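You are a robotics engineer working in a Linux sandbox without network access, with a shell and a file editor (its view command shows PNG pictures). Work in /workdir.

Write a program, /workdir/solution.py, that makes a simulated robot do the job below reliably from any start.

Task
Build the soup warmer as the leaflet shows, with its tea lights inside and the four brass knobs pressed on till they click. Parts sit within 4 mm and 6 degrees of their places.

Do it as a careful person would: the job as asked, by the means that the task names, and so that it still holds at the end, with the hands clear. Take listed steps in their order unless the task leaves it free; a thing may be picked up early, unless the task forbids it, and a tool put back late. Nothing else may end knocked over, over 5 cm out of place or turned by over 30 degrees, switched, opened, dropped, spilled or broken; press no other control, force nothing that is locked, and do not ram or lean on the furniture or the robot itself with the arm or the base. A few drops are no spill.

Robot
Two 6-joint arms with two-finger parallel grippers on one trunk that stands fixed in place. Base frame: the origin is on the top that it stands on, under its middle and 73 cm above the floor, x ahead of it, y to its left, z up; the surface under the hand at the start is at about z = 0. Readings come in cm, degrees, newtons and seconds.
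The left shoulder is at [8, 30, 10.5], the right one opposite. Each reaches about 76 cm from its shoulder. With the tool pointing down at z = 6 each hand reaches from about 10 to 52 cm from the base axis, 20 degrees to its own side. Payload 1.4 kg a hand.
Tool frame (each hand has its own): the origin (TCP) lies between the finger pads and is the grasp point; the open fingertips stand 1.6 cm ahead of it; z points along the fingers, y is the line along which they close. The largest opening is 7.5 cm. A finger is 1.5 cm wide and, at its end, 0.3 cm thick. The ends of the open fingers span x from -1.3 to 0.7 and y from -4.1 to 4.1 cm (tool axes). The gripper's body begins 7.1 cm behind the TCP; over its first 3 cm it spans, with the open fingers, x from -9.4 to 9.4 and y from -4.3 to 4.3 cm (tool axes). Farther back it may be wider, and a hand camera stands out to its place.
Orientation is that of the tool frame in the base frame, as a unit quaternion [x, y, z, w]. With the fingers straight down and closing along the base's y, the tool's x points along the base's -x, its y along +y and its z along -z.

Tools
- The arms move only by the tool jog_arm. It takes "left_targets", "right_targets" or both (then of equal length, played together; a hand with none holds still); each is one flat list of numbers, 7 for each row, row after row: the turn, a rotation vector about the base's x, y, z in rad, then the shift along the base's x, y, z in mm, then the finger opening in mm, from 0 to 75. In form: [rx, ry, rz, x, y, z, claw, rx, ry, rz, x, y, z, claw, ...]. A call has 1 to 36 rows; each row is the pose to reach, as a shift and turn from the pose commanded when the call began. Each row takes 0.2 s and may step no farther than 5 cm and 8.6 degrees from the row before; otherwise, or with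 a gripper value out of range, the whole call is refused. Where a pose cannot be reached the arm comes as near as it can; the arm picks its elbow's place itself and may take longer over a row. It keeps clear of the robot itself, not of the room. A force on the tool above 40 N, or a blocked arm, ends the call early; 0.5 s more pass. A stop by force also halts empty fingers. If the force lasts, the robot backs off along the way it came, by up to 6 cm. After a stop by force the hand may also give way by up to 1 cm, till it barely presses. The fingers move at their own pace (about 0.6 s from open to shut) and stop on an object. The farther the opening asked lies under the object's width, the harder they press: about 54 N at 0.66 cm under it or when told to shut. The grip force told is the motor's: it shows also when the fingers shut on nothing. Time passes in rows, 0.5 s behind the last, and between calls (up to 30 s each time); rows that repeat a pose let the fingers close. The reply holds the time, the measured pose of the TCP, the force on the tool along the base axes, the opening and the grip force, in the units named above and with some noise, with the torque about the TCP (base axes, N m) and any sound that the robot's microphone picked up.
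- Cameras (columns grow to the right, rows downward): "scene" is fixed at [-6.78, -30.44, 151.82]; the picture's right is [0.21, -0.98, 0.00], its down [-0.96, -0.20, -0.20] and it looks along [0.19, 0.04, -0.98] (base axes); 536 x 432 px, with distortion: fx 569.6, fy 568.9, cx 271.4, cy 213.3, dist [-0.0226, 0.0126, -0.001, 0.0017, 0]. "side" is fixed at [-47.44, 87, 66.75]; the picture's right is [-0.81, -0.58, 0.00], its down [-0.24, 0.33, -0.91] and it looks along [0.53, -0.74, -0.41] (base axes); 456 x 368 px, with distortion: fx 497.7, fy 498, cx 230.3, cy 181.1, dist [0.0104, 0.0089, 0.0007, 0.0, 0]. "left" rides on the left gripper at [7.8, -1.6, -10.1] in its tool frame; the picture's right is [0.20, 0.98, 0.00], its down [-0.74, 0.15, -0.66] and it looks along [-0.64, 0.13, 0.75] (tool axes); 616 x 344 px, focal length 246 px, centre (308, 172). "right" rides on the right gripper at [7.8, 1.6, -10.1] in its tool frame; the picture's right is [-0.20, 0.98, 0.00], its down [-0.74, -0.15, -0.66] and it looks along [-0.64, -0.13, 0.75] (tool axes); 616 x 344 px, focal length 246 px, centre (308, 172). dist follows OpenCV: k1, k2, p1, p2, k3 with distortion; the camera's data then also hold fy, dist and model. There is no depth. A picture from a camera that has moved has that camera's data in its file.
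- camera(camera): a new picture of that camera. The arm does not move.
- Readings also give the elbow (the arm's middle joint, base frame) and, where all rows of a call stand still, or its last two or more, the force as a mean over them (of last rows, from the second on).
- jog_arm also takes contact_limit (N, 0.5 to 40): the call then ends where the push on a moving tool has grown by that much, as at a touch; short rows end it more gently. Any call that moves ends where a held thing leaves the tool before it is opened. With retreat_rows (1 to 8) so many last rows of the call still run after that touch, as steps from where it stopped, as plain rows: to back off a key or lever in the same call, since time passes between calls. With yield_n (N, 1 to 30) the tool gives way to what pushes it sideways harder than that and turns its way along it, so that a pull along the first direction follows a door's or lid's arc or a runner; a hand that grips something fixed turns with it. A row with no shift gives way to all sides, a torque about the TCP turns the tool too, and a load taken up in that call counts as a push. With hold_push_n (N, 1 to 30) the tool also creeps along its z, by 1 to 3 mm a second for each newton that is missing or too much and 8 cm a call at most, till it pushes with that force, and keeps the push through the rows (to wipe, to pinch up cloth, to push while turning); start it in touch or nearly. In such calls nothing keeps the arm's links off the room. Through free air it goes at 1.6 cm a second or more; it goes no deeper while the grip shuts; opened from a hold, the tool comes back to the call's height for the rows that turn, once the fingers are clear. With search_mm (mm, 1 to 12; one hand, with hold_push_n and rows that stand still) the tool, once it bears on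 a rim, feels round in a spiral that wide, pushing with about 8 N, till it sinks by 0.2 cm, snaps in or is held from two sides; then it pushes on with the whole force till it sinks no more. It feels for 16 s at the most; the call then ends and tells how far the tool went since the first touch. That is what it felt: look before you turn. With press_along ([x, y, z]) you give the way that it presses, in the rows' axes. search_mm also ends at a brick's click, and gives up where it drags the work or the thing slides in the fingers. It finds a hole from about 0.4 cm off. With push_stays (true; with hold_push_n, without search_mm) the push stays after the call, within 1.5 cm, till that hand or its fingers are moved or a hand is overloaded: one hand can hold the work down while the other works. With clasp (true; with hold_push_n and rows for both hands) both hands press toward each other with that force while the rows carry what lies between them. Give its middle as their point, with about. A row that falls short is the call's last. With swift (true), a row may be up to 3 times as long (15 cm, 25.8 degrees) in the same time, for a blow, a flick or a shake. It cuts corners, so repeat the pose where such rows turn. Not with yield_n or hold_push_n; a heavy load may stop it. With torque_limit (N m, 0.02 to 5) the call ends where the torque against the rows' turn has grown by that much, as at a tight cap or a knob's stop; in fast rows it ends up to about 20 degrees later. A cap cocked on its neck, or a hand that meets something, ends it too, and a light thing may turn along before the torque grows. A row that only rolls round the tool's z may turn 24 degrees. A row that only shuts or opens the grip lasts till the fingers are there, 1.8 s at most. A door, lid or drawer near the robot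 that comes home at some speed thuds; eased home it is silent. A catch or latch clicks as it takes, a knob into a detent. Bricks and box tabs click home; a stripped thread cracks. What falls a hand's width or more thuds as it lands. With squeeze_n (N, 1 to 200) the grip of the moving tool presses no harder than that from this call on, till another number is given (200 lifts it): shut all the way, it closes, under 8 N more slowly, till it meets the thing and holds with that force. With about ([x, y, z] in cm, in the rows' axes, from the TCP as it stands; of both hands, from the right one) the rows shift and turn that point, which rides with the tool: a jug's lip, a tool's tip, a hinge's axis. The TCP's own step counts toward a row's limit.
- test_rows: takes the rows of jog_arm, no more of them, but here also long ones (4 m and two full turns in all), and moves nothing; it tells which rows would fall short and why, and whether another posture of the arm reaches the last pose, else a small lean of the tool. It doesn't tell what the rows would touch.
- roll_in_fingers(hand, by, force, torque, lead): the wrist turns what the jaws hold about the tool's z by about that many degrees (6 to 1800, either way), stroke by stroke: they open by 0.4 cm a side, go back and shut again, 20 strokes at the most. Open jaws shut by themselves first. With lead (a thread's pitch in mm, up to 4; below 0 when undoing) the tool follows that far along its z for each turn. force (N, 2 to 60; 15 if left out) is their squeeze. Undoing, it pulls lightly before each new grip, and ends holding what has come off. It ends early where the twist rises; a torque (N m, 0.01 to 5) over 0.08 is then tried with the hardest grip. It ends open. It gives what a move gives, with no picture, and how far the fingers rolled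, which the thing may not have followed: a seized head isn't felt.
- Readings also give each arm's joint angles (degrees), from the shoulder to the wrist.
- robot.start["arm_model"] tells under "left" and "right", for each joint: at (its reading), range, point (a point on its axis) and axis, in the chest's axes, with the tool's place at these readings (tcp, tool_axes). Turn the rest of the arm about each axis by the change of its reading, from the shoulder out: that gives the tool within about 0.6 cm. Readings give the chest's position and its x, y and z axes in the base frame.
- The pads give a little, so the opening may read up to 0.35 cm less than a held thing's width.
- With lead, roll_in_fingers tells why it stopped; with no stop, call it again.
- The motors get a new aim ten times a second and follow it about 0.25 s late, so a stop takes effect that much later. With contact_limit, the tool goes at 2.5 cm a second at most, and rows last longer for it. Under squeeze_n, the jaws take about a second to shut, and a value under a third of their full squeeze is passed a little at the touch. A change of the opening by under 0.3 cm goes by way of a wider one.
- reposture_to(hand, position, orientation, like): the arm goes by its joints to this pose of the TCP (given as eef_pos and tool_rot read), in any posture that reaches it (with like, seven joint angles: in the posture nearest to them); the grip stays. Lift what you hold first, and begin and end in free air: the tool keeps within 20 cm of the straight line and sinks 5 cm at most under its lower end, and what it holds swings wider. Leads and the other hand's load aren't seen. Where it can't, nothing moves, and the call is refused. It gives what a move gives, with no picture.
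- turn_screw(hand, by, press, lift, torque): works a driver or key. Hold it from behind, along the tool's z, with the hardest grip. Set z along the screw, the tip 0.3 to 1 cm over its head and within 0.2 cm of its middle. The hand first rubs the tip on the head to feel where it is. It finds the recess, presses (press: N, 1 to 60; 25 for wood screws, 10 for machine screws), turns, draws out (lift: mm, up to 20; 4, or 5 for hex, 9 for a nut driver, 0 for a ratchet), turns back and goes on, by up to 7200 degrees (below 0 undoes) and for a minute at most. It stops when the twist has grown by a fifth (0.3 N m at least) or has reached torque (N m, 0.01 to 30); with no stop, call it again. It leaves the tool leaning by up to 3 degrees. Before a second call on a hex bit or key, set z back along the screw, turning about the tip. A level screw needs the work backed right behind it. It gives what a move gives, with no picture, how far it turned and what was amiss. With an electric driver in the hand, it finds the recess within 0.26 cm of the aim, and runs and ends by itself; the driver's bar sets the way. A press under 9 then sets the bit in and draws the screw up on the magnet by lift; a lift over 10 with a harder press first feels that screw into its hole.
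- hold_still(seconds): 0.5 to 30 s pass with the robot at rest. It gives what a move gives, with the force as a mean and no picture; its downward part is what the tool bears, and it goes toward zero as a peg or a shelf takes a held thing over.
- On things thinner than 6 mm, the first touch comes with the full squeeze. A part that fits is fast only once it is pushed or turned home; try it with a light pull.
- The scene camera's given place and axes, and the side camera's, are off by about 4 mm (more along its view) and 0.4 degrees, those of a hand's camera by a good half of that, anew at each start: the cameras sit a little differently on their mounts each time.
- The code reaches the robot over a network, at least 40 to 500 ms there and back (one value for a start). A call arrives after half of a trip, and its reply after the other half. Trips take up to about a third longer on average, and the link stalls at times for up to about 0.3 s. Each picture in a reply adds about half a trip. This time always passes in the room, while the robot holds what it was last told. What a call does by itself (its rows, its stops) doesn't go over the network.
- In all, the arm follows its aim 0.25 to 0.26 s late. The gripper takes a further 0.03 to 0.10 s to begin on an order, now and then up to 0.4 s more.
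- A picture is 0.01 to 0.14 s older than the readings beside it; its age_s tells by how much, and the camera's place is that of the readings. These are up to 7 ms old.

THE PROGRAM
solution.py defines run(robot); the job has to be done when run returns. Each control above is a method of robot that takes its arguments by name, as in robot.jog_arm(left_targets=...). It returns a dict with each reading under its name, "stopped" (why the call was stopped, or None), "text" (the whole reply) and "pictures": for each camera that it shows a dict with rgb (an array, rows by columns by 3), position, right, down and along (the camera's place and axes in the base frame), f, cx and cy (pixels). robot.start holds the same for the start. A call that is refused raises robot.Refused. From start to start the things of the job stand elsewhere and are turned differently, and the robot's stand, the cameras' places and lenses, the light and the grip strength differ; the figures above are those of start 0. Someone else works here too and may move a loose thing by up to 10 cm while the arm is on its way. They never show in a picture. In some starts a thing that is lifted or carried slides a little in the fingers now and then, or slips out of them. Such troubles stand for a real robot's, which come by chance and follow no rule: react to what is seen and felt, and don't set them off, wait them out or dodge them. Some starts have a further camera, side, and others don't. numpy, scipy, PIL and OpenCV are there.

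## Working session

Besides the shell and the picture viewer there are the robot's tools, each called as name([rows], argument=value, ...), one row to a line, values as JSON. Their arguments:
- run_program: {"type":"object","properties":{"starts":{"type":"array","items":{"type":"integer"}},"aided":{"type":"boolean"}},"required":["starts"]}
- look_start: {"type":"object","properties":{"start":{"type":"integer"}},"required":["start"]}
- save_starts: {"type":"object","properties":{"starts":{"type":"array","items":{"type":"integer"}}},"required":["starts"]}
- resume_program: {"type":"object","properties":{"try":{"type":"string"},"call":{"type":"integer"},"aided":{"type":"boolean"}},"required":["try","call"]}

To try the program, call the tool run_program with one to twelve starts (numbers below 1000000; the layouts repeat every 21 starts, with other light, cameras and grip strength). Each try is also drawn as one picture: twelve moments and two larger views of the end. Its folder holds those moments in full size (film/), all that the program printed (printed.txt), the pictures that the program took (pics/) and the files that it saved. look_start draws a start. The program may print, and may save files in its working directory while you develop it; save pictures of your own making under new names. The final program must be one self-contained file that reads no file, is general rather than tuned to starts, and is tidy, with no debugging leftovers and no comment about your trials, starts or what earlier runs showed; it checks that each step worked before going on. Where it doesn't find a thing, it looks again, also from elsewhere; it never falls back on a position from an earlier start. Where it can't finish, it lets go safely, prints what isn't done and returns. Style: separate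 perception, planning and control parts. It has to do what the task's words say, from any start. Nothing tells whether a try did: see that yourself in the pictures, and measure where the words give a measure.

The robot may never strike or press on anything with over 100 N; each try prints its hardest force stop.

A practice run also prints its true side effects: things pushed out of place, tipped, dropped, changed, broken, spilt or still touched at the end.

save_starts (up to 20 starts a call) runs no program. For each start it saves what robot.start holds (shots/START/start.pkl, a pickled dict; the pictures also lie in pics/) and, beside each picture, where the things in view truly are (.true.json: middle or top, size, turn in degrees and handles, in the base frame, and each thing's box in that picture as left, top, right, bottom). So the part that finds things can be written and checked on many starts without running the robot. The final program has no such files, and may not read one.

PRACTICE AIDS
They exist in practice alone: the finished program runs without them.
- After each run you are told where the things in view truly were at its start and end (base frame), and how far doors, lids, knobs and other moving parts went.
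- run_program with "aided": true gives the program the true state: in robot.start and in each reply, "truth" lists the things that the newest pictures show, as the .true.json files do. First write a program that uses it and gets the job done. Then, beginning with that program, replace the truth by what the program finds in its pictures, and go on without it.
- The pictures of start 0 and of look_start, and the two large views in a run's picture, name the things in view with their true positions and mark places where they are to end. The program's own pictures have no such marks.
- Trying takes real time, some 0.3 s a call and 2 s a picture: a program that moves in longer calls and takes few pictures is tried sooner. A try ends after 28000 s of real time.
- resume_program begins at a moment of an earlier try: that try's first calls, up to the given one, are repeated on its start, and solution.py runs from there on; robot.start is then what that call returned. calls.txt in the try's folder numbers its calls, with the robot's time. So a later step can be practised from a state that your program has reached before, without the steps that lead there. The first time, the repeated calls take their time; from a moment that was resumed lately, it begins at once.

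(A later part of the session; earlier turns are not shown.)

```bash
cd /workdir && head -c 29000 src/80_job.py
```

```text
# =====================================================================================
# THE JOB: moving the arms in turn
# =====================================================================================

class Crew:
    """The two arms, of which one works while the other rests, and the views from their cameras."""

    def __init__(self, robot):
        chest = np.array(robot.start["chest position"])
        self.limbs = {hand: Limb(hand, Chain(robot.start["arm_model"][hand], chest)) for hand in HANDS}
        self.arms = {hand: Arm(robot, limb) for hand, limb in self.limbs.items()}
        self.world = World([limb.chain.foot for limb in self.limbs.values()])
        self.robot, self.planner, self.active = robot, Planner(self.limbs, self.world), None

    def hands_by_distance(self, place):
        return sorted(HANDS, key=lambda hand: norm(self.limbs[hand].chain.foot - place))

    def rest(self):
        if self.active:
            self.travel(self.active, self.planner.rests[self.active.hand], hand_balls(self.active.hand, self.active.opening))
        self.active = None

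    def take_up(self, hand):
        """Gives the hand's arm, with the other one put to rest."""
        if self.active is not self.arms[hand]:
            self.rest()
        self.active = self.arms[hand]
        return self.active

    def travel(self, arm, goal, balls, onward=()):
        """Goes to a posture by a free way, having made sure that the arm can go on to the onward postures."""
        barred = self.planner.barred[arm.hand]
        for _ in range(4):
            route = self.planner.path(arm.hand, arm.joints, goal, balls)
            refused = goal if route is None else arm.first_refused([*route, *onward])
            if refused is None:
                break
            barred.append(refused)
            if min(norm((refused - posture) * Planner.PACE) for posture in (goal, *onward)) < 5:
                raise NoWay(f"the {arm.hand} arm cannot get to a place")
        for posture in route:
            arm.sweep(posture)
        if not norm(arm.tool[:3, 3] - arm.limb.tool(goal)[:3, 3]) < 2.5:
            barred.append(goal)
            raise Trouble(f"the {arm.hand} arm did not get to a place")

    def mask_arms(self, view, border, own_hand=None):
        for hand, arm in self.arms.items():
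            balls = hand_balls(hand, arm.width)
            centres, radii = body_balls(arm.limb, arm.joints[None], balls)
            shown = slice(len(balls), len(balls) + 6) if hand == own_hand else slice(None)
            view.cover_balls(centres[0, shown], radii[shown] + border)
        return view

    def look(self, arm):
        picture = self.robot.camera(camera=arm.hand)["pictures"][arm.hand]
        view = hand_view(picture, arm.hand, arm.width)
        view.frame = arm.limb.tool(arm.limb.chain.solve(view.frame @ inverse(MOUNTS[arm.hand]))[0]) @ arm.limb.mount
        return self.mask_arms(view, 0.5, arm.hand)

    def overview(self):
        return self.mask_arms(View(self.robot.camera(camera="scene")["pictures"]["scene"]), 1.5)

    def tour(self, hand, target, ranges, marks, count, without=None):
        """Takes the hand's camera to that many different viewpoints in turn, and yields the views."""
        costs, postures, eyes = self.planner.viewpoints(hand, target, ranges, marks, without)
        costs += self.planner.random.uniform(0, 0.3, len(costs))
        for _ in range(count + 4 if len(costs) else 0):
            arm = self.take_up(hand)
            arm.opening = 7.5
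            best = np.argmin(costs + np.linalg.norm((postures - arm.joints) * Planner.PACE, axis=1) / 60)
            costs = costs + 4 * np.exp(-(np.linalg.norm(unit(eyes - target) - unit(eyes[best] - target), axis=1) / 0.5) ** 2)
            try:
                self.travel(arm, postures[best], hand_balls(hand, 7.5))
            except NoWay:
                continue
            yield self.look(arm)
            count -= 1
            if not count:
                return

    def close_views(self, hand, thing, count):
        """Yields views of a part from close by."""
        kind = thing.kind
        marks = carry(thing.frame, [kind.shape.high * (x, y, 1) * (0.7 if kind.round else 1) for x, y in CORNERS])
        return self.tour(hand, thing.frame[:3, 3], (6, 9, 13) if kind.round else (13, 17, 21), marks, count, thing)


# =====================================================================================
# THE JOB: finding out where things are
# =====================================================================================

class Scout:
    """Moves the cameras about to learn where things are."""

    def __init__(self, crew):
        self.crew, self.world, self.chart = crew, crew.world, Chart(crew.world)
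        self.lookouts = None

    def survey(self):
        """Folds the arms away and maps the table from above."""
        crew, world, views = self.crew, self.world, [self.crew.overview()]
        for arm in crew.arms.values():
            arm.sweep(arm.joints - (0, 15 * DEG, 0, 0, 0, 0))
        for swivel in (0, 35, -35, -75, 60):
            for hand, arm in crew.arms.items():
                arm.sweep(crew.planner.swung(hand, FOLDED, swivel))
            views.append(crew.overview())
            world.base = find_base(views)
            if world.base is not None and find_stock(views, world):
                break
        else:
            raise Trouble("the base, the grate or the tiles were not found")
        for hand, arm in crew.arms.items():
            crew.planner.rests[hand] = crew.planner.swung(hand, RESTING, -75)
            arm.sweep(crew.planner.rests[hand])
        for view in views + [crew.overview()]:
            self.chart.add(view, 0.5)

    def calibrate(self):
        """Lets each arm learn its errors from sightings of the base."""
        world, limbs = self.world, self.crew.limbs
        base = world.base
        for hand, limb in limbs.items():
            views = []
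            for view in self.crew.tour(hand, base[:3, 3] + UP * 5, (14, 18, 23), np.zeros((0, 3)), 9):
                spread, reach = ((1, 1, 1, 2, 2, 2), 20) if len(views) > 1 else ((3, 3, 3, 10, 10, 10), 30)
                found = fit(BASE, world.base, [view], spread, reach, world.parts())
                if found.support > 0.6:
                    views.append((view, limb.solve(view.frame @ inverse(limb.mount))[0]))
                    limb.note_base(views[-1][1], view.frame, found)
                    world.base = calibrate(list(limbs.values()), base)
                if len(views) == 6:
                    break
            if len(views) < 3:
                raise Trouble(f"the {hand} camera did not find the base")
            fingers = fit_fingers([view for view, _ in views], hand, self.crew.arms[hand].width)
            if fingers.support > 0.6:
                limb.note_fingers(fingers)
                world.base = calibrate(list(limbs.values()), base)
            for view, joints in views[::2]:
                view.frame = limb.tool(joints) @ limb.mount
                self.chart.add(view, 0.4)
            self.chart.add(self.crew.overview(), 0.3)

    def examine(self, thing, hand):
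        """Fits a part's pose in two views from close by, or finds that it is not there."""
        kind, world = thing.kind, self.world
        views = list(self.crew.close_views(hand, thing, 2)) or list(self.crew.close_views(other_hand(hand), thing, 2))
        if not views:
            return self.chart.reject(thing)
        world.boards = [refit_board(board, views, world) for board in world.boards]
        found = (fit_round if kind.round else fit_level)(thing, views, world)
        if found.support > 0.5 and found.count > 60:
            level = thing.frame[2, 3]
            if kind.round:
                leaning = 8 * DEG < tilt_of(found.frame) % (90 * DEG) < 82 * DEG
                level = (found.frame if leaning else resting(kind, found.frame[:3, 3], found.frame[:3, :3], world))[2, 3]
            thing.examined, thing.lift = hand, found.frame[2, 3] - level
            thing.frame = shifted(found.frame, -UP * thing.lift)
        else:
            if thing.examined or not self.lookouts:
                self.miss(thing.frame[:3, 3])
            self.chart.reject(thing)
        for view in views:
            self.chart.add(view, 0.6)

    def confirm(self, kind, index, seat, hand):
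        """Enters a part as seated if a view shows it so, or else as lying loose."""
        crew, thing = self.crew, Thing(kind, self.world.base @ seat, hand)
        for view in itertools.chain([crew.look(crew.take_up(hand))], crew.close_views(hand, thing, 3)):
            if shows_seated(view, self.world, kind, seat):
                self.world.seated[kind, index] = seat
                return self.chart.list_spots()
        self.world.loose.append(thing)
        self.examine(thing, hand)

    def find_base_anew(self):
        self.crew.rest()
        found = find_base([self.crew.overview()])
        if found is not None:
            self.world.base = min(found @ GRATES.spins, key=lambda frame: norm(gap(self.world.base, frame)[3:]))

    def miss(self, place):
        self.chart.miss(place)
        self.lookouts = None

    def look_round(self):
        """Yields views of the table: from above, then from the hands where they are needed most."""
        crew = self.crew
        crew.rest()
        yield crew.overview()
        target = np.zeros(3)
        for _ in range(20):
            target = self.chart.blind_spot(target)
            tours = (crew.tour(hand, target, (20, 14, 9), target + circle(6) * 4 + UP, 1) for hand in crew.hands_by_distance(target))
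            yield from itertools.islice(itertools.chain.from_iterable(tours), 1)

    def search(self, kind):
        """Looks round until something of this kind shows up; after a round in vain, fainter signs count."""
        self.lookouts = self.lookouts or self.look_round()
        for view in self.lookouts:
            self.chart.add(view, 0.85)
            grate = find_grate([view]) if kind is GRATES else None
            if grate is not None:
                self.world.loose.append(Thing(kind, grate))
            if any(not thing.examined for thing in self.world.of_kind(kind)):
                return
        self.lookouts, self.chart.rejected = None, []
        self.chart.lenience += 0.12
        self.chart.list_spots()
        raise Trouble(f"no {kind.name} was found")


# =====================================================================================
# THE JOB: handling the parts
# =====================================================================================

@dataclass
class Load:
    """A part in a hand, its pose in the tool's frame, and the move that it is on."""

    arm: Arm
    kind: Kind
    held: np.ndarray
    move: Move
    seat: np.ndarray = None   # in the base's frame, once the part is over it

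    @property
    def balls(self):
        return np.vstack([hand_balls(self.arm.hand, self.kind.width), held_balls(self.kind.shape, self.held)])

    @property
    def gripped(self):
        return abs(self.arm.width + 0.1 - self.kind.width) < min(0.4, self.kind.width / 2)

    def frame(self, view):
        return view.frame @ inverse(self.arm.limb.mount) @ self.held


class Builder:
    """Brings the parts to their seats one by one."""

    def __init__(self, robot):
        self.crew = Crew(robot)
        self.world, self.planner, self.scout = self.crew.world, self.crew.planner, Scout(self.crew)
        self.load, self.base_lost = None, False

    def pick(self, move):
        thing, kind, arm = move.thing, move.thing.kind, self.crew.take_up(move.hand)
        arm.opening = kind.opening
        guess = shifted(move.pick, UP * thing.lift)
        hover = raised(guess @ move.grip, HOVER)
        self.crew.travel(arm, arm.limb.solve(hover)[0], hand_balls(arm.hand, kind.opening), arm.limb.solve(guess @ move.grip))
        arm.settle(hover, 0.3)
        found = fit(kind.shape, guess, [self.crew.look(arm)], (0.3, 0.3, 0.1, 0.5, 0.5, 0.01 if kind.round else 0.5), 12,
                    self.world.hiders(thing))
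        if found.support < 0.35 and found.count > 12:
            return self.scout.examine(thing, arm.hand)
        grasp = found.frame @ move.grip
        arm.settle(raised(grasp, HOVER - 0.5), 0.15)
        arm.glide(raised(grasp, 0.2))
        arm.settle(grasp, 0.08, 3)
        if norm(arm.step_to(grasp)[:3]) > 0.55:
            self.planner.barred[arm.hand].append(arm.joints)
            arm.rise(HOVER)
            return self.scout.examine(thing, arm.hand)
        arm.fingers(0, squeeze_n=kind.squeeze)
        slip = (inverse(arm.tool) @ grasp)[:3, 3] * (1, 0, 1)
        load = Load(arm, kind, pose(slip) @ inverse(move.grip), move)
        if not load.gripped:
            arm.fingers(kind.opening)
            arm.rise(HOVER)
            return self.scout.examine(thing, arm.hand)
        self.load = load
        self.scout.chart.forget(thing)
        arm.rise(HOVER + 0.5)
        self.refit_load(self.crew.look(arm))

    def refit_load(self, view):
        load = self.load
        if not load.gripped:
            raise Trouble(f"a {load.kind.name} slipped out of the fingers")
        load.held = fit_held(load.kind.shape, load.held, view, view.frame @ inverse(load.arm.limb.mount), self.world)

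    def sight_load(self):
        """Refits the load in the hand and the base under it; gives the base's pose and the load's on the base."""
        view = self.crew.look(self.load.arm)
        self.refit_load(view)
        part = self.load.frame(view)
        base = refit_base(view, self.world, (self.load.kind.shape, part))
        if base is None:
            self.base_lost = True
            raise Trouble("the base is not where it was")
        return base, inverse(base) @ part

    def over_seat(self, base, height, offset=(0, 0)):
        """The tool pose that holds the load at a height over its seat."""
        return base @ self.load.seat @ pose((*offset, height)) @ inverse(self.load.held)

    def line_up(self, base, height, offset):
        """Steers the load by sight to a height over its seat; gives the base's pose as last seen."""
        for _ in range(3):
            aim = self.over_seat(base, height + 0.1, offset)
            self.load.arm.settle(aim, 0.1)
            base, part = self.sight_load()
            note("over", gap(shifted(self.load.seat, UP * height), part))
            if norm(gap(aim, self.over_seat(base, height + 0.1, offset))[:3]) < 0.15:
                break
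        self.load.arm.settle(self.over_seat(base, height, offset))
        return base

    def lower(self, base, offset):
        """Lowers the load past its gates and into its seat; gives its pose in the seat's frame if it sticks, else None."""
        arm, kind, last = self.load.arm, self.load.kind, self.load.kind.gates[-1]
        stages = [(gate, 0.7) for gate in kind.gates] + [(last, 2.2)] * (last > 2.2) + [(last, 9)] * (last - 0.55 > kind.drop)
        for gate, depth in stages:
            height, pace = max(gate - depth, kind.drop - 0.15), 0.3 if depth < 1 else 0.7
            base = self.line_up(base, gate + (0.3 if gate == last else 0.6), offset) if depth < 1 else base
            aim = self.over_seat(base, height, offset if depth < 1 else (0, 0))
            arm.glide(aim, pace)
            if arm.step_to(aim)[2] < -0.2:
                arm.glide(aim, 0.3)
            if arm.clicked and kind is KNOBS:
                break
            base, part = self.sight_load()
            part = inverse(self.load.seat) @ part
            note("in", gap(pose(), part), round(height, 2), round(foot_heights(kind, part).max(), 2))
            if foot_heights(kind, part).max() > min(max(height, 0) + max(0.6, last / 4), gate - 0.2) or norm(part[:2, 3]) > 0.55:
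                return part
        return None

    def click_on(self):
        """Presses a knob down on its pin; tells whether it clicked."""
        arm = self.load.arm
        for force in (20, 28):
            if not arm.clicked:
                arm.press(force)
                arm.press(2)
        return arm.clicked

    def seat_for_load(self, seats):
        """The one of these poses on the base that the load is best put in, as it is held now."""
        load, self.planner.daring = self.load, 0.5
        costs, places = self.planner.seatings(load.arm.hand, load.kind, seats, inverse(load.held)[None])
        if not np.isfinite(costs[0]):
            raise Trouble(f"a {load.kind.name} cannot be seated as it is held")
        return places[0]

    def insert(self):
        """Tries the load in its seat, learning from each miss; tells whether it went home."""
        load, misses, offset = self.load, [], np.zeros(2)
        arm, kind = load.arm, load.kind
        for _ in range(6):
            base = self.sight_load()[0]
            self.seat_for_load((self.world.base @ load.seat)[None])
            stuck = self.lower(base, offset)
            if stuck is None and (kind is not KNOBS or self.click_on()):
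                return True
            arm.relax()
            arm.settle(raised(arm.tool, kind.entry + 1 - (0 if stuck is None else foot_heights(kind, stuck).min())), 0.3)
            if stuck is not None and kind.gates is TILE_GATES:
                offset = offset + 0.08 * unit(stuck[:2, 2])
            elif stuck is not None:
                eye = (stuck @ inverse(load.held) @ arm.limb.mount)[:3, 3]
                misses.append((stuck[:3, 3], unit(stuck[:3, 3] - eye)))
                offset = Planner.next_aim(misses, kind.entry) - np.clip(stuck[:2, 3] - offset, -0.2, 0.2) / 2
        return False

    def seat(self, index):
        load, world = self.load, self.world
        arm, kind = load.arm, load.kind
        place = self.seat_for_load(world.seat(kind, index) @ kind.spins)
        goal = place @ inverse(load.held)
        hover = shifted(goal, UP * (kind.entry + 2))
        self.crew.travel(arm, arm.limb.solve(hover)[0], load.balls, arm.limb.solve(goal))
        load.seat, arm.clicked = inverse(world.base) @ place, False
        arm.settle(hover, 0.3)
        if not self.insert():
            self.planner.barred[arm.hand].append(arm.joints)
            raise Trouble(f"a {kind.name} does not go into its seat")
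        self.let_go(kind.width + 0.8)
        self.scout.confirm(kind, index, load.seat, arm.hand)

    def let_go(self, opening):
        arm, self.load = self.load.arm, None
        arm.fingers(opening)
        arm.rise(HOVER + 0.5)

    def set_down(self, place):
        load = self.load
        arm, kind, goal = load.arm, load.kind, place @ inverse(load.held)
        self.crew.travel(arm, arm.limb.solve(raised(goal, HOVER))[0], load.balls)
        arm.settle(raised(goal, 1), 0.15)
        arm.settle(goal, 0.1, 2)
        self.let_go(kind.opening)
        self.world.loose.append(Thing(kind, place, arm.hand))
        self.scout.examine(self.world.loose[-1], arm.hand)

    def advance(self, kind):
        """Does the next thing that brings a part of this kind nearer to one of its empty seats."""
        things, indices = self.world.of_kind(kind), self.world.empty_seats(kind)
        unknown = [thing for thing in things if not thing.examined]
        move = self.planner.next_move(things, indices) if things else None
        if move is None and unknown:
            self.scout.examine(unknown[0], self.crew.hands_by_distance(unknown[0].frame[:3, 3])[0])
        elif move is None and len(things) < len(indices):
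            self.scout.search(kind)
        elif move is None:
            self.planner.barred = {hand: [] for hand in HANDS}
            for thing in things:
                self.scout.examine(thing, self.crew.hands_by_distance(thing.frame[:3, 3])[0])
            raise Trouble(f"a {kind.name} lies where it cannot be gripped")
        elif move.thing.examined != move.hand:
            self.scout.examine(move.thing, move.hand)
        else:
            self.pick(move)
            if self.load and move.index is None:
                self.set_down(move.place)
            elif self.load:
                self.seat(move.index)

    def recover(self):
        """After a setback: backs off, and puts back what is held or looks what has become of it."""
        arm, load = self.crew.active, self.load
        if arm and "blocked" in str(arm.reading["stopped"]):
            self.planner.barred[arm.hand].append(arm.joints)
        if load and load.gripped:
            arm.rise(max(HOVER, load.kind.entry + 1))
            self.set_down(self.planner.refuge(load.move, inverse(load.held)))
        elif load:
            self.let_go(load.kind.width + 0.8)
            self.scout.miss(arm.tool[:3, 3])
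            if load.seat is not None and load.kind is not KNOBS:
                self.scout.confirm(load.kind, load.move.index, load.seat, arm.hand)
        elif arm:
            arm.rise(HOVER)
        if self.base_lost:
            self.base_lost = False
            self.scout.find_base_anew()

    def fill(self, kind):
        """Seats all parts of a kind, or gives up after too many setbacks."""
        setbacks, step = [], True
        self.scout.lookouts, self.scout.chart.lenience = None, 0
        for _ in range(30 * len(kind.seats)):
            if not self.world.empty_seats(kind):
                return
            try:
                if step:
                    self.advance(kind)
                else:
                    self.recover()
                step = True
            except NoWay:
                step = not self.load
            except Trouble as trouble:
                step = False
                setbacks.append(trouble)
                if len(setbacks) > 6:
                    raise
        raise Trouble(f"a {kind.name} took too many tries")

    def build(self):
        self.scout.survey()
        self.scout.calibrate()
        for kind in BUILD_ORDER:
            self.fill(kind)

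    def stand_down(self):
        """Sets down what may still be held, and takes the hands away."""
        for step in (self.recover, self.crew.rest) if self.load else (self.crew.rest,):
            try:
                step()
            except Trouble as trouble:
                print(f"While standing down: {trouble}.")


def run(robot):
    builder = Builder(robot)
    try:
        builder.build()
    except Trouble as trouble:
        missing = [f"{len(builder.world.empty_seats(kind))} x {kind.name}" for kind in BUILD_ORDER if builder.world.empty_seats(kind)]
        print(f"Not done, because {trouble}. Still to be fitted: {', '.join(missing)}.")
    builder.stand_down()
```

```bash
cd /workdir && cat src/40_survey.py; cat t_plan.py; cat mk.sh; cat tr.sh
```

```text
# =====================================================================================
# PERCEPTION: finding things on a map of the table that is laid out from the pictures
# =====================================================================================

CELL = 0.3
MAP = np.stack(np.meshgrid(np.arange(-6, 66, CELL), np.arange(-80, 80, CELL), [0.0], indexing="ij"), -1)[:, :, 0]

# What marks a round kind out: the weights of log red, green and blue in its cue, five radii from its core
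# outward, the cue's fall across its edge, the unevenness that it may have, and its excess over the table.
Sign = namedtuple("Sign", "weights radii fall unevenness excess least")
SIGNS = {CUPS: Sign((1, -1, 0), (1.2, 1.6, 2.0, 2.6, 3.2), 0.25, 2, 0.3, 0.55),
         LIGHTS: Sign((-2.5, 0, 3.5), (0.7, 1.1, 1.5, 1.9, 2.3), 0.15, 0.3, 0, 0.7),
         KNOBS: Sign((0, 1, -1), (0, 0.3, 0.6, 1.3, 1.8), 0.25, 2, 0.3, 0.7)}


def map_distances(place):
    return np.hypot(MAP[..., 0] - place[0], MAP[..., 1] - place[1])


def lay_flat(view, image, heights, hiders=()):
    """A map of an image of the view as if all things lay at these heights, and where on it the view can tell."""
    points = MAP + UP * np.asarray(heights)[..., None]
    steep = np.linalg.norm((points - view.eye)[..., :2], axis=-1) < 1.5 * (view.eye[2] - points[..., 2])
    seen = np.zeros(MAP.shape[:2], bool)
    seen[steep] = view.sees(points[steep], hiders)
    return sample(image, view.project(points)), seen


def mean_under(values, seen, stencil, share):
    """The mean of the seen values under a stencil at each cell; not-a-number where too few are seen."""
    stencil = stencil.astype(np.float32) / stencil.sum()
    total, weight = (cv2.filter2D(layer, -1, stencil, borderType=cv2.BORDER_CONSTANT) for layer in (values * seen, seen))
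    return total / np.where(weight > share, weight, np.nan)


def peaks(scores, least, spacing):
    """The cells at which the scores peak, the highest first."""
    scores, found = np.nan_to_num(scores, nan=-9), []
    while len(found) < 10 and scores.max() > least:
        found.append(np.unravel_index(scores.argmax(), scores.shape))
        scores[map_distances(MAP[found[-1]]) < spacing] = -9
    return found


def seek(views, shape, height, cue, yaws, band, spacing=15):
    """Poses at which the shape's cross-section at a height stands out from a band round it, the best first."""
    layers = [lay_flat(view, view.cue(cue), height) for view in views]
    seen = sum(layer[1].astype(np.float32) for layer in layers)
    values, seen = sum(layer[0] * layer[1] for layer in layers) / np.maximum(seen, 1), np.minimum(seen, 1)
    reach = math.ceil((shape.radius + band[1]) / CELL)
    points = np.mgrid[-reach:reach + 1, -reach:reach + 1, 0:1][..., 0].transpose(1, 2, 0) * CELL
    level = np.clip(0, shape.low[2] + 0.1, shape.high[2] - 0.1)
    scores = []
    for yaw in yaws:
        distances = shape.distance(carry(pose(UP * level, yaw=-yaw), points.reshape(-1, 3))).reshape(points.shape[:2])
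        inside, round_it = distances < CELL / 2, (distances > band[0]) & (distances < band[1])
        scores.append(np.nan_to_num(mean_under(values, seen, inside, 0.6) - mean_under(values, seen, round_it, 0.5), nan=-9))
    best, turns = np.max(scores, 0), np.argmax(scores, 0)
    return [pose(MAP[cell] + UP * (height - level), yaw=yaws[turns[cell]]) for cell in peaks(best, 0.05, spacing)]


def find(views, shape, guesses, hiders=()):
    """The level pose near one of the first guesses at which the shape's edges show best, or None."""
    fits = [fit(shape, guess, views, (1, 1, 0.01, 0.01, 0.01, 3), 5, hiders) for guess in guesses[:3]]
    fits = [found for found in fits if found.support > 0.55 and found.count > 120]
    return max(fits, key=lambda found: found.support).frame if fits else None


def spot_scores(logs, bare, sign):
    """How much each cell of a map of log colours looks like the middle of a round part.

    Bare marks the cells of the table itself. The score is not-a-number where too little is seen.
    """
    values, rays = logs @ np.float32(sign.weights), []
    for way in circle(12):
        core, inner, edge, beyond, outer = (
            cv2.warpAffine(values, np.c_[np.eye(2), -way[1::-1] * radius / CELL], values.shape[::-1], borderValue=np.nan)
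            for radius in sign.radii)
        fall = np.fmax(edge - outer, (inner + edge - beyond - outer) / 2)
        rays.append(np.clip(fall / sign.fall, -0.5, 1) - np.minimum(abs(core - inner) / sign.unevenness, 1))
    count = np.isfinite(rays).sum(0)
    scores = np.nansum(rays, 0) / np.sqrt(12 * np.where(count < 7, np.nan, count))
    if bare.sum() > 300:
        cores = mean_under(np.nan_to_num(values), np.float32(np.isfinite(values)), np.ones((5, 5)), 0.01)
        scores -= np.clip((np.median(values[bare]) + sign.excess - cores) / 0.3, 0, 1)
    return scores


class Chart:
    """Keeps the world's list of round parts up to date with every picture of the table.

    For each kind it holds the blend of all views' scores and the best score of a close view. Its
    urge says how much each cell is in need of a close view.
    """

    def __init__(self, world):
        self.world, self.rejected, self.lenience = world, [], 0
        self.blends, self.bests = ({kind: np.full(MAP.shape[:2], np.nan) for kind in SIGNS} for _ in range(2))
        self.urge = np.ones(MAP.shape[:2])

    def add(self, view, trust):
        """Blends a view in; trust is its share against what was seen before."""
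        world, ground = self.world, self.world.ground(MAP)
        hiders = [solid for solid in world.hiders() if not isinstance(solid[0], Lathe)] + world.built()
        colours, seen = lay_flat(view, view.colours, ground + 1.5, hiders)
        seen &= world.on_table(MAP, 0.5)
        close = (map_distances(view.eye) < 1.2 * view.eye[2]) & (view.eye[2] < 45)
        self.urge *= np.where(cv2.blur(np.float32(seen), (13, 13)) < 0.6, 1, np.where(close, 0.1, 0.85))
        logs = np.where(seen[..., None], np.log(np.maximum(colours, 0) + 15), np.float32(np.nan))
        for kind, old in self.blends.items():
            if world.empty_seats(kind):
                new = np.where(world.on_table(MAP, 2), spot_scores(logs, seen & (ground == 0), SIGNS[kind]), np.nan)
                self.blends[kind] = np.where(np.isnan(old), new, np.where(np.isnan(new), old, old + trust * (new - old)))
                self.bests[kind] = np.fmax(self.bests[kind], np.where(close, new, np.nan))
        self.list_spots()

    def forget(self, thing):
        """Notes that a part is not at its place any more."""
        self.world.loose = [other for other in self.world.loose if other is not thing]
        if thing.kind.round:
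            distances = map_distances(thing.frame[:3, 3])
            self.blends[thing.kind][distances < 1.8] = self.bests[thing.kind][distances < 2.5] = 0
            self.list_spots()

    def reject(self, thing):
        """Notes that a spot turned out to hold no such part; the second time it is given up."""
        self.rejected.append(thing)
        self.forget(thing)

    def miss(self, place):
        """Notes that a part has gone from a place, so that the search for it begins there."""
        self.urge += 5 * np.exp(-(map_distances(place) / 13) ** 2)

    def blind_spot(self, near):
        """The place that is most in need of a close view, counting those near a point for more."""
        need = self.urge * self.world.on_table(MAP, 2) * np.exp(-map_distances(near) / 60)
        for shape, frame in self.world.hiders():
            under = map_distances(frame[:3, 3]) < shape.radius
            need[under] *= shape.distance(carry(inverse(frame), MAP[under] + UP * 1.5)) > 0.8
        place = MAP.reshape(-1, 3)[cv2.GaussianBlur(need, (0, 0), 4 / CELL).argmax()]
        self.urge[map_distances(place) < 7] *= 0.3
        return place

    def list_spots(self):
        """Lists the likeliest spots of each kind, as many as there are parts still to be found."""
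        world = self.world
        world.loose = [thing for thing in world.loose if thing.examined or not thing.kind.round]
        for kind, sign in SIGNS.items():
            for cell in peaks(np.fmax(self.blends[kind], 0.85 * self.bests[kind]), sign.least - self.lenience, 2.5):
                frame = resting(kind, MAP[cell], np.eye(3), world)
                room = min(shape.distance(carry(inverse(other), frame[None, :3, 3]))[0] for shape, other in world.hiders())
                misses = sum(thing.kind is kind and apart(frame, thing.frame) < 2.5 for thing in self.rejected)
                if room > 0.4 * kind.shape.high[0] and misses < 2 and len(world.of_kind(kind)) < len(world.empty_seats(kind)):
                    world.loose.append(Thing(kind, frame))


def resting(kind, place, attitude, world):
    """The pose of a round part that rests at a place on the table in some attitude."""
    height = world.ground(np.array([place]))[0] - (kind.shape.skin @ attitude[2]).min()
    return pose((place[0], place[1], height), attitude)


def fit_round(thing, views, world):
    """Fits a round part near where it was spotted, trying every way in which it can stand, lean or lie."""
    kind, hiders, place, fits = thing.kind, world.hiders(thing), thing.frame[:3, 3], []
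    at_a_step = np.ptp(world.ground(place + circle(12) * (kind.shape.high[0] + 1))) > 0
    for lean, ways in [(0, 1), (22, 6)] + [(180, 1), (90, 8), (158, 4)] * (kind is KNOBS):
        slack, handicap = 0.01 if ways == 1 else 12, 0 if lean % 90 == 0 else 0.04 if at_a_step else 0.15
        for way in circle(ways):
            guess = resting(kind, place, turn(way * lean * DEG), world)
            found = fit(kind.shape, guess, views, (0.7, 0.7, 0.5, slack, slack, 0.01), 20, hiders)
            fits.append((found.support - handicap, found))
    return max(fits, key=lambda pair: pair[0])[1]


def fit_level(thing, views, world):
    """Fits a tile or the grate, which rests level near where it was seen."""
    shape, hiders = thing.kind.shape, world.hiders(thing)
    rough = fit(shape, thing.frame, views, (1.5, 1.5, 0.01, 0.01, 0.01, 3), 20, hiders)
    return fit(shape, rough.frame, views, (0.3, 0.3, 0.3, 0.3, 0.3, 1), 5, hiders)


def levelled(frame, height):
    return pose((*frame[:2, 3], height), yaw=yaw_of(frame))


def find_base(views):
    """The base's pose as the views show it, or None."""
    guesses = seek(views, BASE_HULL, 1.3, "dark", np.arange(0, 180, 6) * DEG, (0.6, 2))
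    return find(views, BASE, [levelled(guess, 0) for guess in guesses])


def find_grate(views):
    return find(views, GRATE, seek(views, GRATE, 2.4, "grey", np.arange(0, 180, 3) * DEG, (0.5, 1.4)))


def find_stock(views, world):
    """Enters the grate, the rack of tiles, the boards under them and the leaflet; tells whether all were found."""
    grate = find_grate(views)
    rack = find(views, RACK, seek(views, RACK, 3.7, "grey", np.arange(-120, -59, 3) * DEG, (1.7, 2.5)))
    if grate is None or rack is None:
        for frame, side in ((grate, -1), (rack, 1)):
            world.middle = world.middle if frame is None else np.array([frame[0, 3] - 6, frame[1, 3] + side * 30.5, 0])
        return False
    world.loose.append(Thing(GRATES, grate))
    world.loose += [Thing(LONG_TILES if half > 7 else SHORT_TILES, rack @ pose((x, y, 0))) for x, y, half in RACK_PLACES]
    world.boards = [fit(BOARD, pose((frame[0, 3] - 6, frame[1, 3], 0)), views, (0.5, 0.5, 0.01, 0.01, 0.01, 1), 3).frame
                    for frame in (grate, rack)]
    world.middle = (world.boards[0][:3, 3] + world.boards[1][:3, 3]) / 2
    world.fixtures = [(CLIPS, rack), (LEAFLET, pose(world.middle + (15.5, 0, 0), LEAFLET_LEAN))]
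    return True


def refit_board(board, views, world):
    found = fit(BOARD, board, views, (0.3, 0.3, 0.05, 0.01, 0.01, 0.3), 12, world.hiders())
    return levelled(found.frame, 0) if found.support > 0.5 and found.count > 25 else board


def refit_base(view, world, part):
    """The base's pose as one close view shows it past a part (shape, frame), or None if the view belies it."""
    for spread, reach in ((0.3, 8), (1, 20)):
        found = fit(BASE, world.base, [view], np.array([1, 1, 0.7, 1, 1, 2]) * spread, reach, world.parts() + [part])
        if found.support > 0.45 or found.count < 20:
            if found.doubt < 0.12:
                world.base = levelled(found.frame, 0)
            return found.frame
    return None


def fit_held(shape, held, view, tool, world):
    """A held part's pose in the tool's frame, allowing that it may have slid or swung between the pads."""
    hiders, pinch = [(BASE, world.base)], tool @ pose((0, 0, 0.4))
    fits = [(0.05, fit(shape, tool @ held, [view], (0.12, 0.05, 0.12, 0.6, 1.5, 0.6), 5, hiders, pinch))]
    for swing in (0,) if isinstance(shape, Lathe) else (0, -8, 8):
        guess = pinch @ pose(rotation=turn([0, swing * DEG, 0])) @ inverse(pinch) @ tool @ held
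        fits.append((-abs(swing) / 100, fit(shape, guess, [view], (0.4, 0.05, 0.5, 0.6, 5, 0.6), 12, hiders, pinch)))
    return inverse(tool) @ max(fits, key=lambda pair: pair[1].count * (pair[0] + pair[1].support - 0.3))[1].frame


def shows_seated(view, world, kind, seat):
    """Whether a view shows a part of this kind at a seat, which is given in the base's frame."""
    base = refit_base(view, world, (kind.shape, world.base @ seat))
    if base is None:
        return False
    found = fit(kind.shape, base @ seat, [view], (0.2, 0.2, 0.2, 3, 3, 0.01 if kind.round else 1), 8,
                [(BASE, base)] + [solid for solid in world.built() if not isinstance(solid[0], Lathe)])
    error = gap(base @ seat, found.frame)
    return found.support > 0.5 and found.count > (40 if kind.round else 120) and (
        norm(error[:3]) < 0.3 and norm(error[3:]) < 4.5 * DEG)


def foot_heights(kind, frame):
    """How high the corners of a part are over its seat, given its pose in the seat's frame."""
    return carry(frame, [kind.shape.high * (x, y, 0) * (not kind.round) for x, y in CORNERS])[:, 2]


exec(open('dev.py').read()); exec(open('devworld.py').read())
from tab import truth
for s in range(int(sys.argv[1]),int(sys.argv[2])):
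    st=pickle.load(open(f'shots/{s}/start.pkl','rb')); limbs={h:Limb(h,Chain(st['arm_model'][h],np.array([0,0,10.5]))) for h in HANDS}
    T=truth(s); T+=[t for t in (truth(s+21) if s<19 else []) if not any(t['name']==o['name'] and norm(np.subtract(t['centre'],o['centre']))<1.5 for o in T)]
    w=true_world(T,limbs); P=Planner(limbs,w); P.rests={h:P.swung(h,RESTING,-75) for h in HANDS}; t0=time.time(); out=[str(len(w.loose))]; Q=dict(P.rests)
    def go(h,T,balls,wo=None):
        q=limbs[h].solve(T)[0]; p=P.path(h,Q[h],q,balls,wo); Q[h]=q
        if p is None: out.append('NOPATH')
    for k in BUILD_ORDER:
        out.append('|')
        for n in range(12):
            idx=[i for i in range(len(k.seats)) if (k,i) not in w.seated]; th=[t for t in w.loose if t.kind is k]
            if not idx or not th: break
            m=P.next_move(th,idx); out+=["!"]*(P.daring>0)
            if m:
                pt=lambda T:math.copysign(angle_between(T[:3,2],-UP),-T[2,0])/DEG; t,i=m.thing,m.index
                out.append(f"{m.hand[0]}{pt(m.pick@m.grip):.0f}"+(f">{pt(m.place@m.grip):.0f}({m.place[0,3]:.0f},{m.place[1,3]:.0f},T{tilt_of(m.place)/DEG:.0f})" if i is None else '')+(f"/{m.cost:.1f}" if m.cost>2.3 else ''))
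                go(m.hand,raised(m.pick@m.grip,HOVER),hand_balls(m.hand,k.opening))
                go(m.hand,raised(m.place@m.grip,k.entry+2),np.vstack([hand_balls(m.hand,k.width),held_balls(k.shape,inverse(m.grip))]),t)
                if i is None:
                    t.frame=pointed(m.place,UP if tilt_of(m.place)<.5 else unit(m.place[:3,2]*(1,1,0))); continue
            else: t,i=th[0],idx[0]; out.append(f"X({t.frame[0,3]:.0f},{t.frame[1,3]:.0f},T{tilt_of(t.frame)/DEG:.0f})")
            w.loose.remove(t); w.seated[k,i]=k.seats[i]
    print(s,' '.join(out),f'{time.time()-t0:.0f}s')
#!/bin/bash
cd /workdir; cat src/*.py > solution.py; [ "$1" = final ] || cat devlayer.py $1 >> solution.py; python3 -m py_compile solution.py && python3 -m pyflakes solution.py 2>/dev/null | head
#!/bin/bash
# tr.sh run [from to width] : trace without fits and plain replies
grep -v -E '^\[[0-9]+ [0-9]+s\]    (f[0-9]+ |\. over|\| \{\} \[.stops so far[^]]*N.\] |\| \{.squeeze_n)' runs/$1/trace.txt | awk -v a=${2:-0} -v b=${3:-99999} '{n=substr($1,2)+0; if (n>=a && n<=b) { if ($0 ~ /out of reach, appr/) {if (!o) {sub(/.*row [0-9]+: /,"     REACH " n " "); sub(/\).*/,""); print}; o=1} else {o=0; print}}}' | sed -E 's/ [0-9]+s\]/]/; s/tea light/tl/g; s/ +/ /g; s/\[ /[/g' | cut -c1-${4:-150}
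```

```bash
cd /workdir && cat src/30_views.py; cat devlayer.py
```

```text
# =====================================================================================
# PERCEPTION: pictures, and shapes fitted to the edges in them
# =====================================================================================

CUES = {
    "dark": lambda r, g, b: -np.log(np.maximum(np.maximum(r, g), b) + 15) / 2,
    "bright": lambda r, g, b: np.log(np.minimum(np.minimum(r, g), b) + 15),
    "grey": lambda r, g, b: 4 * (b - r) / (r + g + b + 30),
    "wood": lambda r, g, b: 2 * (r - b) / (r + g + b + 30),
    "brass": lambda r, g, b: 3 * (g - b) / (r + g + b + 30),
    "red": lambda r, g, b: 2 * (r - g) / (r + g + b + 30),
}
LOOKS = {"white": ("bright", "grey"), "iron": ("grey", "bright", "dark"), "any": ("dark", "bright"),
         "glaze": ("red", "dark", "bright")}

Fit = namedtuple("Fit", "frame support count doubt information")


def sample(image, pixels):
    pixels = pixels.astype(np.float32)
    return cv2.remap(image, pixels[..., 0], pixels[..., 1], cv2.INTER_CUBIC, borderMode=cv2.BORDER_REPLICATE)


def camera_pose(picture):
    axes = np.transpose([picture["right"], picture["down"], picture["along"]])
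    return pose(picture["position"], Rotation.from_matrix(axes).as_matrix())


class View:
    """A picture, the pose it was taken from, and a mask of the pixels that the robot covers."""

    def __init__(self, picture):
        self.colours = cv2.GaussianBlur(picture["rgb"].astype(np.float32), (0, 0), 0.6)
        self.frame = camera_pose(picture)
        self.focal = np.array([picture["f"], picture.get("fy", picture["f"])])
        self.centre = np.array([picture["cx"], picture["cy"]])
        self.distortion = picture.get("dist")
        self.covered = np.zeros(self.colours.shape[:2], np.uint8)
        self.cues = {}

    @property
    def eye(self):
        return self.frame[:3, 3]

    def cue(self, name):
        if name not in self.cues:
            self.cues[name] = CUES[name](*cv2.split(self.colours))
        return self.cues[name]

    def project(self, points):
        """Pixels of points; those behind the camera land far outside the picture."""
        local = (points - self.eye) @ self.frame[:3, :3]
        flat = np.where(local[..., 2:] > 1, local[..., :2] / np.maximum(local[..., 2:], 1), 9.0)
        if self.distortion is not None:
            k1, k2, p1, p2, k3 = self.distortion
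            x, y = flat[..., 0], flat[..., 1]
            r = np.minimum(x * x + y * y, 1.0)
            flat = flat * (1 + r * (k1 + r * (k2 + r * k3)))[..., None] + np.stack(
                [2 * p1 * x * y + p2 * (r + 2 * x * x), p1 * (r + 2 * y * y) + 2 * p2 * x * y], -1)
        return flat * self.focal + self.centre

    def cover(self, points, border):
        """Mask the convex hull of some points."""
        hull = cv2.convexHull(np.round(self.project(points)).astype(np.int32))
        cv2.fillConvexPoly(self.covered, hull, 1)
        cv2.polylines(self.covered, [hull], True, 1, 2 * border)

    def cover_balls(self, centres, radii):
        depths = (centres - self.eye) @ self.frame[:3, 2]
        for pixel, radius, depth in zip(np.round(self.project(centres)).astype(int).tolist(), radii, depths):
            if depth > 1.5 * radius:
                cv2.circle(self.covered, pixel, round(radius * self.focal[0] / depth), 1, -1)

    def sees(self, points, hiders=()):
        """Which points are in the picture, and behind neither the robot nor a hider (shape, frame)."""
        pixels = np.round(self.project(points)).astype(int)
        seen = ((pixels > 3) & (pixels < np.array(self.covered.shape[::-1]) - 4)).all(1)
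        seen[seen] = self.covered[pixels[seen, 1], pixels[seen, 0]] == 0
        for shape, frame in hiders:
            rays, middle = unit(points - self.eye), frame[:3, 3] - self.eye
            near = seen & (middle @ middle - (rays @ middle) ** 2 < shape.radius ** 2)
            if near.any():
                seen[near] = ~shape.hides(carry(inverse(frame), self.eye), carry(inverse(frame), points[near]))
        return seen

    def edges(self, shape, frame, reach, hiders):
        """Seeks the shape's edges within reach pixels of where the frame puts them.

        Gives for each edge point its pixels of travel per step of the frame, how far off
        the edge was found, and whether it was found at all.
        """
        points, tangents, outward, looks = shape.outline(carry(inverse(frame), self.eye), 1 / self.focal[0])
        points = carry(frame, points)
        keep = self.sees(points, hiders)
        if not keep.any():
            return np.zeros((0, 6)), np.zeros(0), np.zeros(0, bool)
        points, looks, pixels = points[keep], looks[keep], self.project(points[keep])
        travel = (self.project(points[:, None] + np.eye(3) * 1e-3) - pixels[:, None]) * 1e3
        along, out = (np.einsum("ni,nij->nj", way[keep] @ frame[:3, :3].T, travel) for way in (tangents, outward))
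        normals = unit(along[:, ::-1] * (-1, 1))
        normals *= np.sign((normals * out).sum(1, keepdims=True))
        steps = np.arange(-reach - 2, reach + 2.1, 0.5)
        lines = pixels[:, None] + steps[:, None] * normals[:, None]
        colours = sample(self.colours, lines)
        sharpness = np.linalg.norm(colours[:, 5:-3] - colours[:, 3:-5], axis=2)
        contrast = np.zeros_like(sharpness)
        for look in set(looks):
            chosen = looks == look
            values = [sample(self.cue(name), lines[chosen]) for name in LOOKS.get(look, [look])]
            contrast[chosen] = np.max([value[:, 1:-7] - value[:, 7:-1] for value in values], axis=0)
        before, here, after = sharpness[:, :-2], sharpness[:, 1:-1], sharpness[:, 2:]
        merit = np.clip(contrast[:, 1:-1] / 0.25, 0, 1) * np.sqrt(here) * (here >= before) * (here >= after)
        merit *= 1 - 0.4 * (steps[5:-5] / reach) ** 2
        best = np.arange(len(merit)), merit.argmax(1)
        bend = before[best] - 2 * here[best] + after[best] - 1e-6
        offsets = steps[5:-5][best[1]] + 0.5 * np.clip((before[best] - after[best]) / (2 * bend), -0.5, 0.5)
        pull = np.einsum("nij,nj->ni", travel, normals)
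        found = (contrast[:, 1:-1][best] > 0.1) & (merit[best] > 1)
        return np.c_[pull, np.cross(points - frame[:3, 3], pull)], offsets, found


def fit(shape, guess, views, spread, reach, hiders=(), axes=None):
    """The shape's pose that best suits the views, each of several views being allowed a small shift of its own.

    Spread says how far off the guess may be along and about the axes of its own or the given frame (cm and degrees).
    """
    axes = guess if axes is None else axes
    local = np.kron(np.eye(2), axes[:3, :3].T)
    local[:3, 3:] = local[:3, :3] @ np.cross(np.eye(3), guess[:3, 3] - axes[:3, 3])
    prior = block_diag(local / (np.array(spread) * (1, 1, 1, DEG, DEG, DEG))[:, None],
                       np.eye(3 * len(views)) / (0.12 if len(views) > 1 else 0.001))
    frame, shifts = guess, np.zeros((len(views), 3))
    for reach in [r for r in (30, 20, 12, 8, 5, 3, 2, 2) if r <= reach]:
        slopes, offsets, found = zip(*(view.edges(shape, shifted(frame, shift), reach, hiders) for view, shift in zip(views, shifts)))
        slopes = np.hstack([np.vstack(slopes), block_diag(*(part[:, :3] for part in slopes))])
        offsets, found = np.concatenate(offsets), np.concatenate(found)
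        drift, step = prior @ np.r_[gap(guess, frame), shifts.ravel()], np.zeros(len(prior))
        for scale in np.geomspace(reach, max(0.4, reach / 5), 6):
            weighted = slopes.T * found / (1 + ((offsets - slopes @ step) / scale) ** 2)
            information = weighted @ slopes
            step = np.linalg.solve(information + prior.T @ prior, weighted @ offsets - prior.T @ drift)
        frame, shifts = nudged(frame, step[:6]), shifts + step[6:].reshape(-1, 3)
    support = np.sum(found / (1 + ((offsets - slopes @ step) / 0.7) ** 4)) / max(len(found), 1)
    doubt = math.sqrt(np.trace(np.linalg.inv(information + prior.T @ prior)[:3, :3]))
    return Fit(frame, support, len(found), doubt, information[:6, :6])



# ---------------- development layer ----------------
import pickle,time,traceback,sys
np.set_printoptions(precision=2,suppress=True,linewidth=200)
_L={'calls':[],'fits':[],'notes':[],'states':[]}; _quiet=[0]; _job=[None]; _out=open('trace.txt','w',buffering=1)
_names={id(v):k for k,v in list(globals().items()) if isinstance(v,Shape)}
def _t(*a): print(f"[{len(_L['calls'])} {_L.get('time',0):.0f}s]",*a,file=_out)
def note(tag,*a):
    a=[np.r_[x[:3]*10,x[3:]/DEG].round(1) if isinstance(x,np.ndarray) and x.shape==(6,) else x for x in a]; _t('   .',tag,*a)
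class _Robot:
    def __init__(s,r): s.r=r; s.start=r.start; _L['start']={k:v for k,v in r.start.items() if k!='pictures'}
    def __getattr__(s,n):
        if n in('Refused',): return getattr(s.r,n)
        if n.startswith('__'): raise AttributeError(n)
        def f(**k):
            if len(_L['calls'])>=1100: raise RuntimeError('call cap')
            r=getattr(s.r,n)(**k); e={a:b for a,b in r.items() if a!='pictures'}; _L['calls'].append((n,k,e)); _L['time']=r.get('time_s',_L.get('time',0))
            if 'truth' in r: _L['truth']=r['truth']
            if n=='camera':
                for c,p in r['pictures'].items(): p['id']=(len(_L['calls']),c); e['picture']={a:b for a,b in p.items() if a!='rgb'}
            elif n=='test_rows':
                if 'every row' not in r['text']: _t('   ? ',r['text'][r['text'].find('(row'):][:70])
            else:
                x=[l[:200] for l in r['text'].split('\n') if not l.startswith(('head pan','stops so far','time','left_','right_','chest','left joints','right joints'))]
                o={a:b for a,b in k.items() if 'targets' not in a}
                if x or o or r['stopped']:
                    h='left' if 'left_targets' in k else 'right'; _t('   |',o,x,'STOP '+str(r['stopped']) if r['stopped'] else '',r.get(h+'_force'),r.get(h+'_grip_width'),r.get(h+'_finger_force'))
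            return r
        return f
_vi=View.__init__
def _vinit(s,p,*a,**k): _vi(s,p,*a,**k); s.id=p.get('id')
View.__init__=_vinit
_fit=fit
def _pv(v): return (v.id,v.frame,cv2.imencode('.png',v.covered)[1])
def _logfit(shape,guess,views,spread,reach,hiders,F,axes=None):
    _L['fits'].append(dict(n=len(_L['calls']),shape=_names.get(id(shape),"FINGERS"),guess=guess,spread=spread,reach=reach,hiders=[(_names[id(a)],b) for a,b in hiders],F=tuple(F),axes=axes,views=[_pv(v) for v in views]))
    g=gap(guess,F.frame); _t(f"   f{len(_L['fits'])-1}",_names.get(id(shape),"FINGERS"),f"sup {F.support:.2f} n{F.count} d{(F.doubt or 0)*10:.1f} at",F.frame[:3,3],f"T{tilt_of(F.frame)/DEG:.0f} moved",np.r_[g[:3]*10,g[3:]/DEG].round(1))
def fit(shape,guess,views,spread,reach,hiders=(),axes=None):
    F=_fit(shape,guess,views,spread,reach,hiders,axes)
    if not _quiet[0]: _logfit(shape,guess,views,spread,reach,hiders,F,axes)
    return F
_fr=fit_round
def fit_round(thing,views,world):
    _quiet[0]+=1; F=_fr(thing,views,world); _quiet[0]-=1; _logfit(thing.kind.shape,thing.frame,views,None,None,world.hiders(thing),F); return F
def _d(x):
    if isinstance(x,Thing): return f"{x.kind.name}{x.frame[:3,3].round(1)}T{tilt_of(x.frame)/DEG:.0f}{x.examined[:1]}"
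    if isinstance(x,Move): return f"{x.hand} {_d(x.thing)} c{x.cost:.1f} ->{x.index} {x.place[:3,3].round(1)}T{tilt_of(x.place)/DEG:.0f} pitch{angle_between((x.pick@x.grip)[:3,2],-UP)/DEG:.0f}"
    if isinstance(x,(Load,)): return x.kind.name
    if isinstance(x,Kind): return x.name
    if isinstance(x,Arm): return x.hand
    return str(x)[:40]
_TN={'candle cup':'cup','tea light':'tea light','long flower tile':'long tile','short flower tile':'short tile','warmer grate':'grate','brass corner knob':'knob','warmer base':'base'}
def _tr(kind,place):
    c=[t for t in _L.get('truth',[]) if _TN.get(t['name'])==kind]
    if not c: return ''
    t=min(c,key=lambda t:norm(np.array(t['centre'])-place)); return f"truth {t['centre']} y{t['yaw']} T{t['tilt']}"
_KN={id(v):k for k,v in list(globals().items()) if isinstance(v,Kind)}
def _ws(w): return dict(base=w.base,middle=w.middle,boards=list(w.boards),fixtures=[(_names[id(a)],b) for a,b in w.fixtures],loose=[(_KN[id(t.kind)],t.frame,t.examined,t.lift) for t in w.loose],seated=[(_KN[id(k)],i,f) for (k,i),f in w.seated.items()])
_ca=Chart.add
def _cadd(s,view,trust): _L.setdefault('chart',[]).append((len(_L['calls']),_pv(view),trust,_ws(s.world),_L.get('truth'))); return _ca(s,view,trust)
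Chart.add=_cadd
_bi=Builder.__init__
def _binit(s,r): _bi(s,r); _job[0]=s
Builder.__init__=_binit
def _wrap(C,n):
    f=getattr(C,n)
    def g(s,*a,**k):
        j=_job[0]; w=j.world; kind=j.load and j.load.kind
        if n in('advance','travel'): _L['states'].append((len(_L['calls']),n,_ws(w),{h:l.values for h,l in j.crew.limbs.items()},dict(j.planner.rests),(a[0].hand,a[0].joints,a[1],a[2]) if n=='travel' else _KN[id(a[0])]))
        else: _t(n,*[_d(x) for x in a if not isinstance(x,(np.ndarray,View))])
        try: return f(s,*a,**k)
        except Trouble as e:
            if not hasattr(e,'told'): e.told=1; _t('  TROUBLE',e); isinstance(e,NoWay) or _L['notes'].append(f"{len(_L['calls'])} {str(e)[:60]}")
            raise
        finally:
            if n in('survey','calibrate') and w.base is not None: _t('   base',w.base[:3,3],round(yaw_of(w.base)/DEG,1),_tr('base',w.base[:3,3]),[round(r[0]/DEG) for r in j.planner.rests.values()],*map(_d,w.loose))
            if n=='calibrate':
                for l in j.crew.limbs.values(): _t('   cal',l.hand,len(l.sightings),'rms',np.sqrt(np.mean(np.r_[l.misfits(w.base),0]**2)).round(2),l.offsets/DEG,l.values[12:15],l.values[18:21])
            if n in('examine','search'): k0=getattr(a[0],'kind',a[0]); _t('   ->',_tr(k0.name,a[0].frame[:3,3]) if n=='examine' else '',*[_d(t)+(f'{t.lift:+.2f}' if t.examined else '') for t in w.loose if t.kind is k0])
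            if n=='seat': _t('   ->',_tr(kind.name,w.seat(kind,a[0])[:3,3]),'SEATED' if (kind,a[0]) in w.seated else 'NOT')
    setattr(C,n,g)
for _C in (Crew,Scout,Builder):
  for _n in ('survey','calibrate','examine','pick','seat','set_down','search','recover','miss','advance','travel','nudge','relocate','confirm','find_base_anew'):
    if _n in vars(_C): _wrap(_C,_n)
_run=run
def run(robot):
    t0=time.process_time()
    try: _run(_Robot(robot))
    except Exception: e=traceback.format_exc(); _t(e); print(e.strip().split('\n')[-1][-100:])
    finally:
        pickle.dump(_L,open('log.pkl','wb')); w=_job[0].world
        print('seated',len(w.seated),'calls',len(_L['calls']),'time',_L.get('time'),'cpu',round(time.process_time()-t0),'|',' | '.join(_L['notes'])[:240])
```

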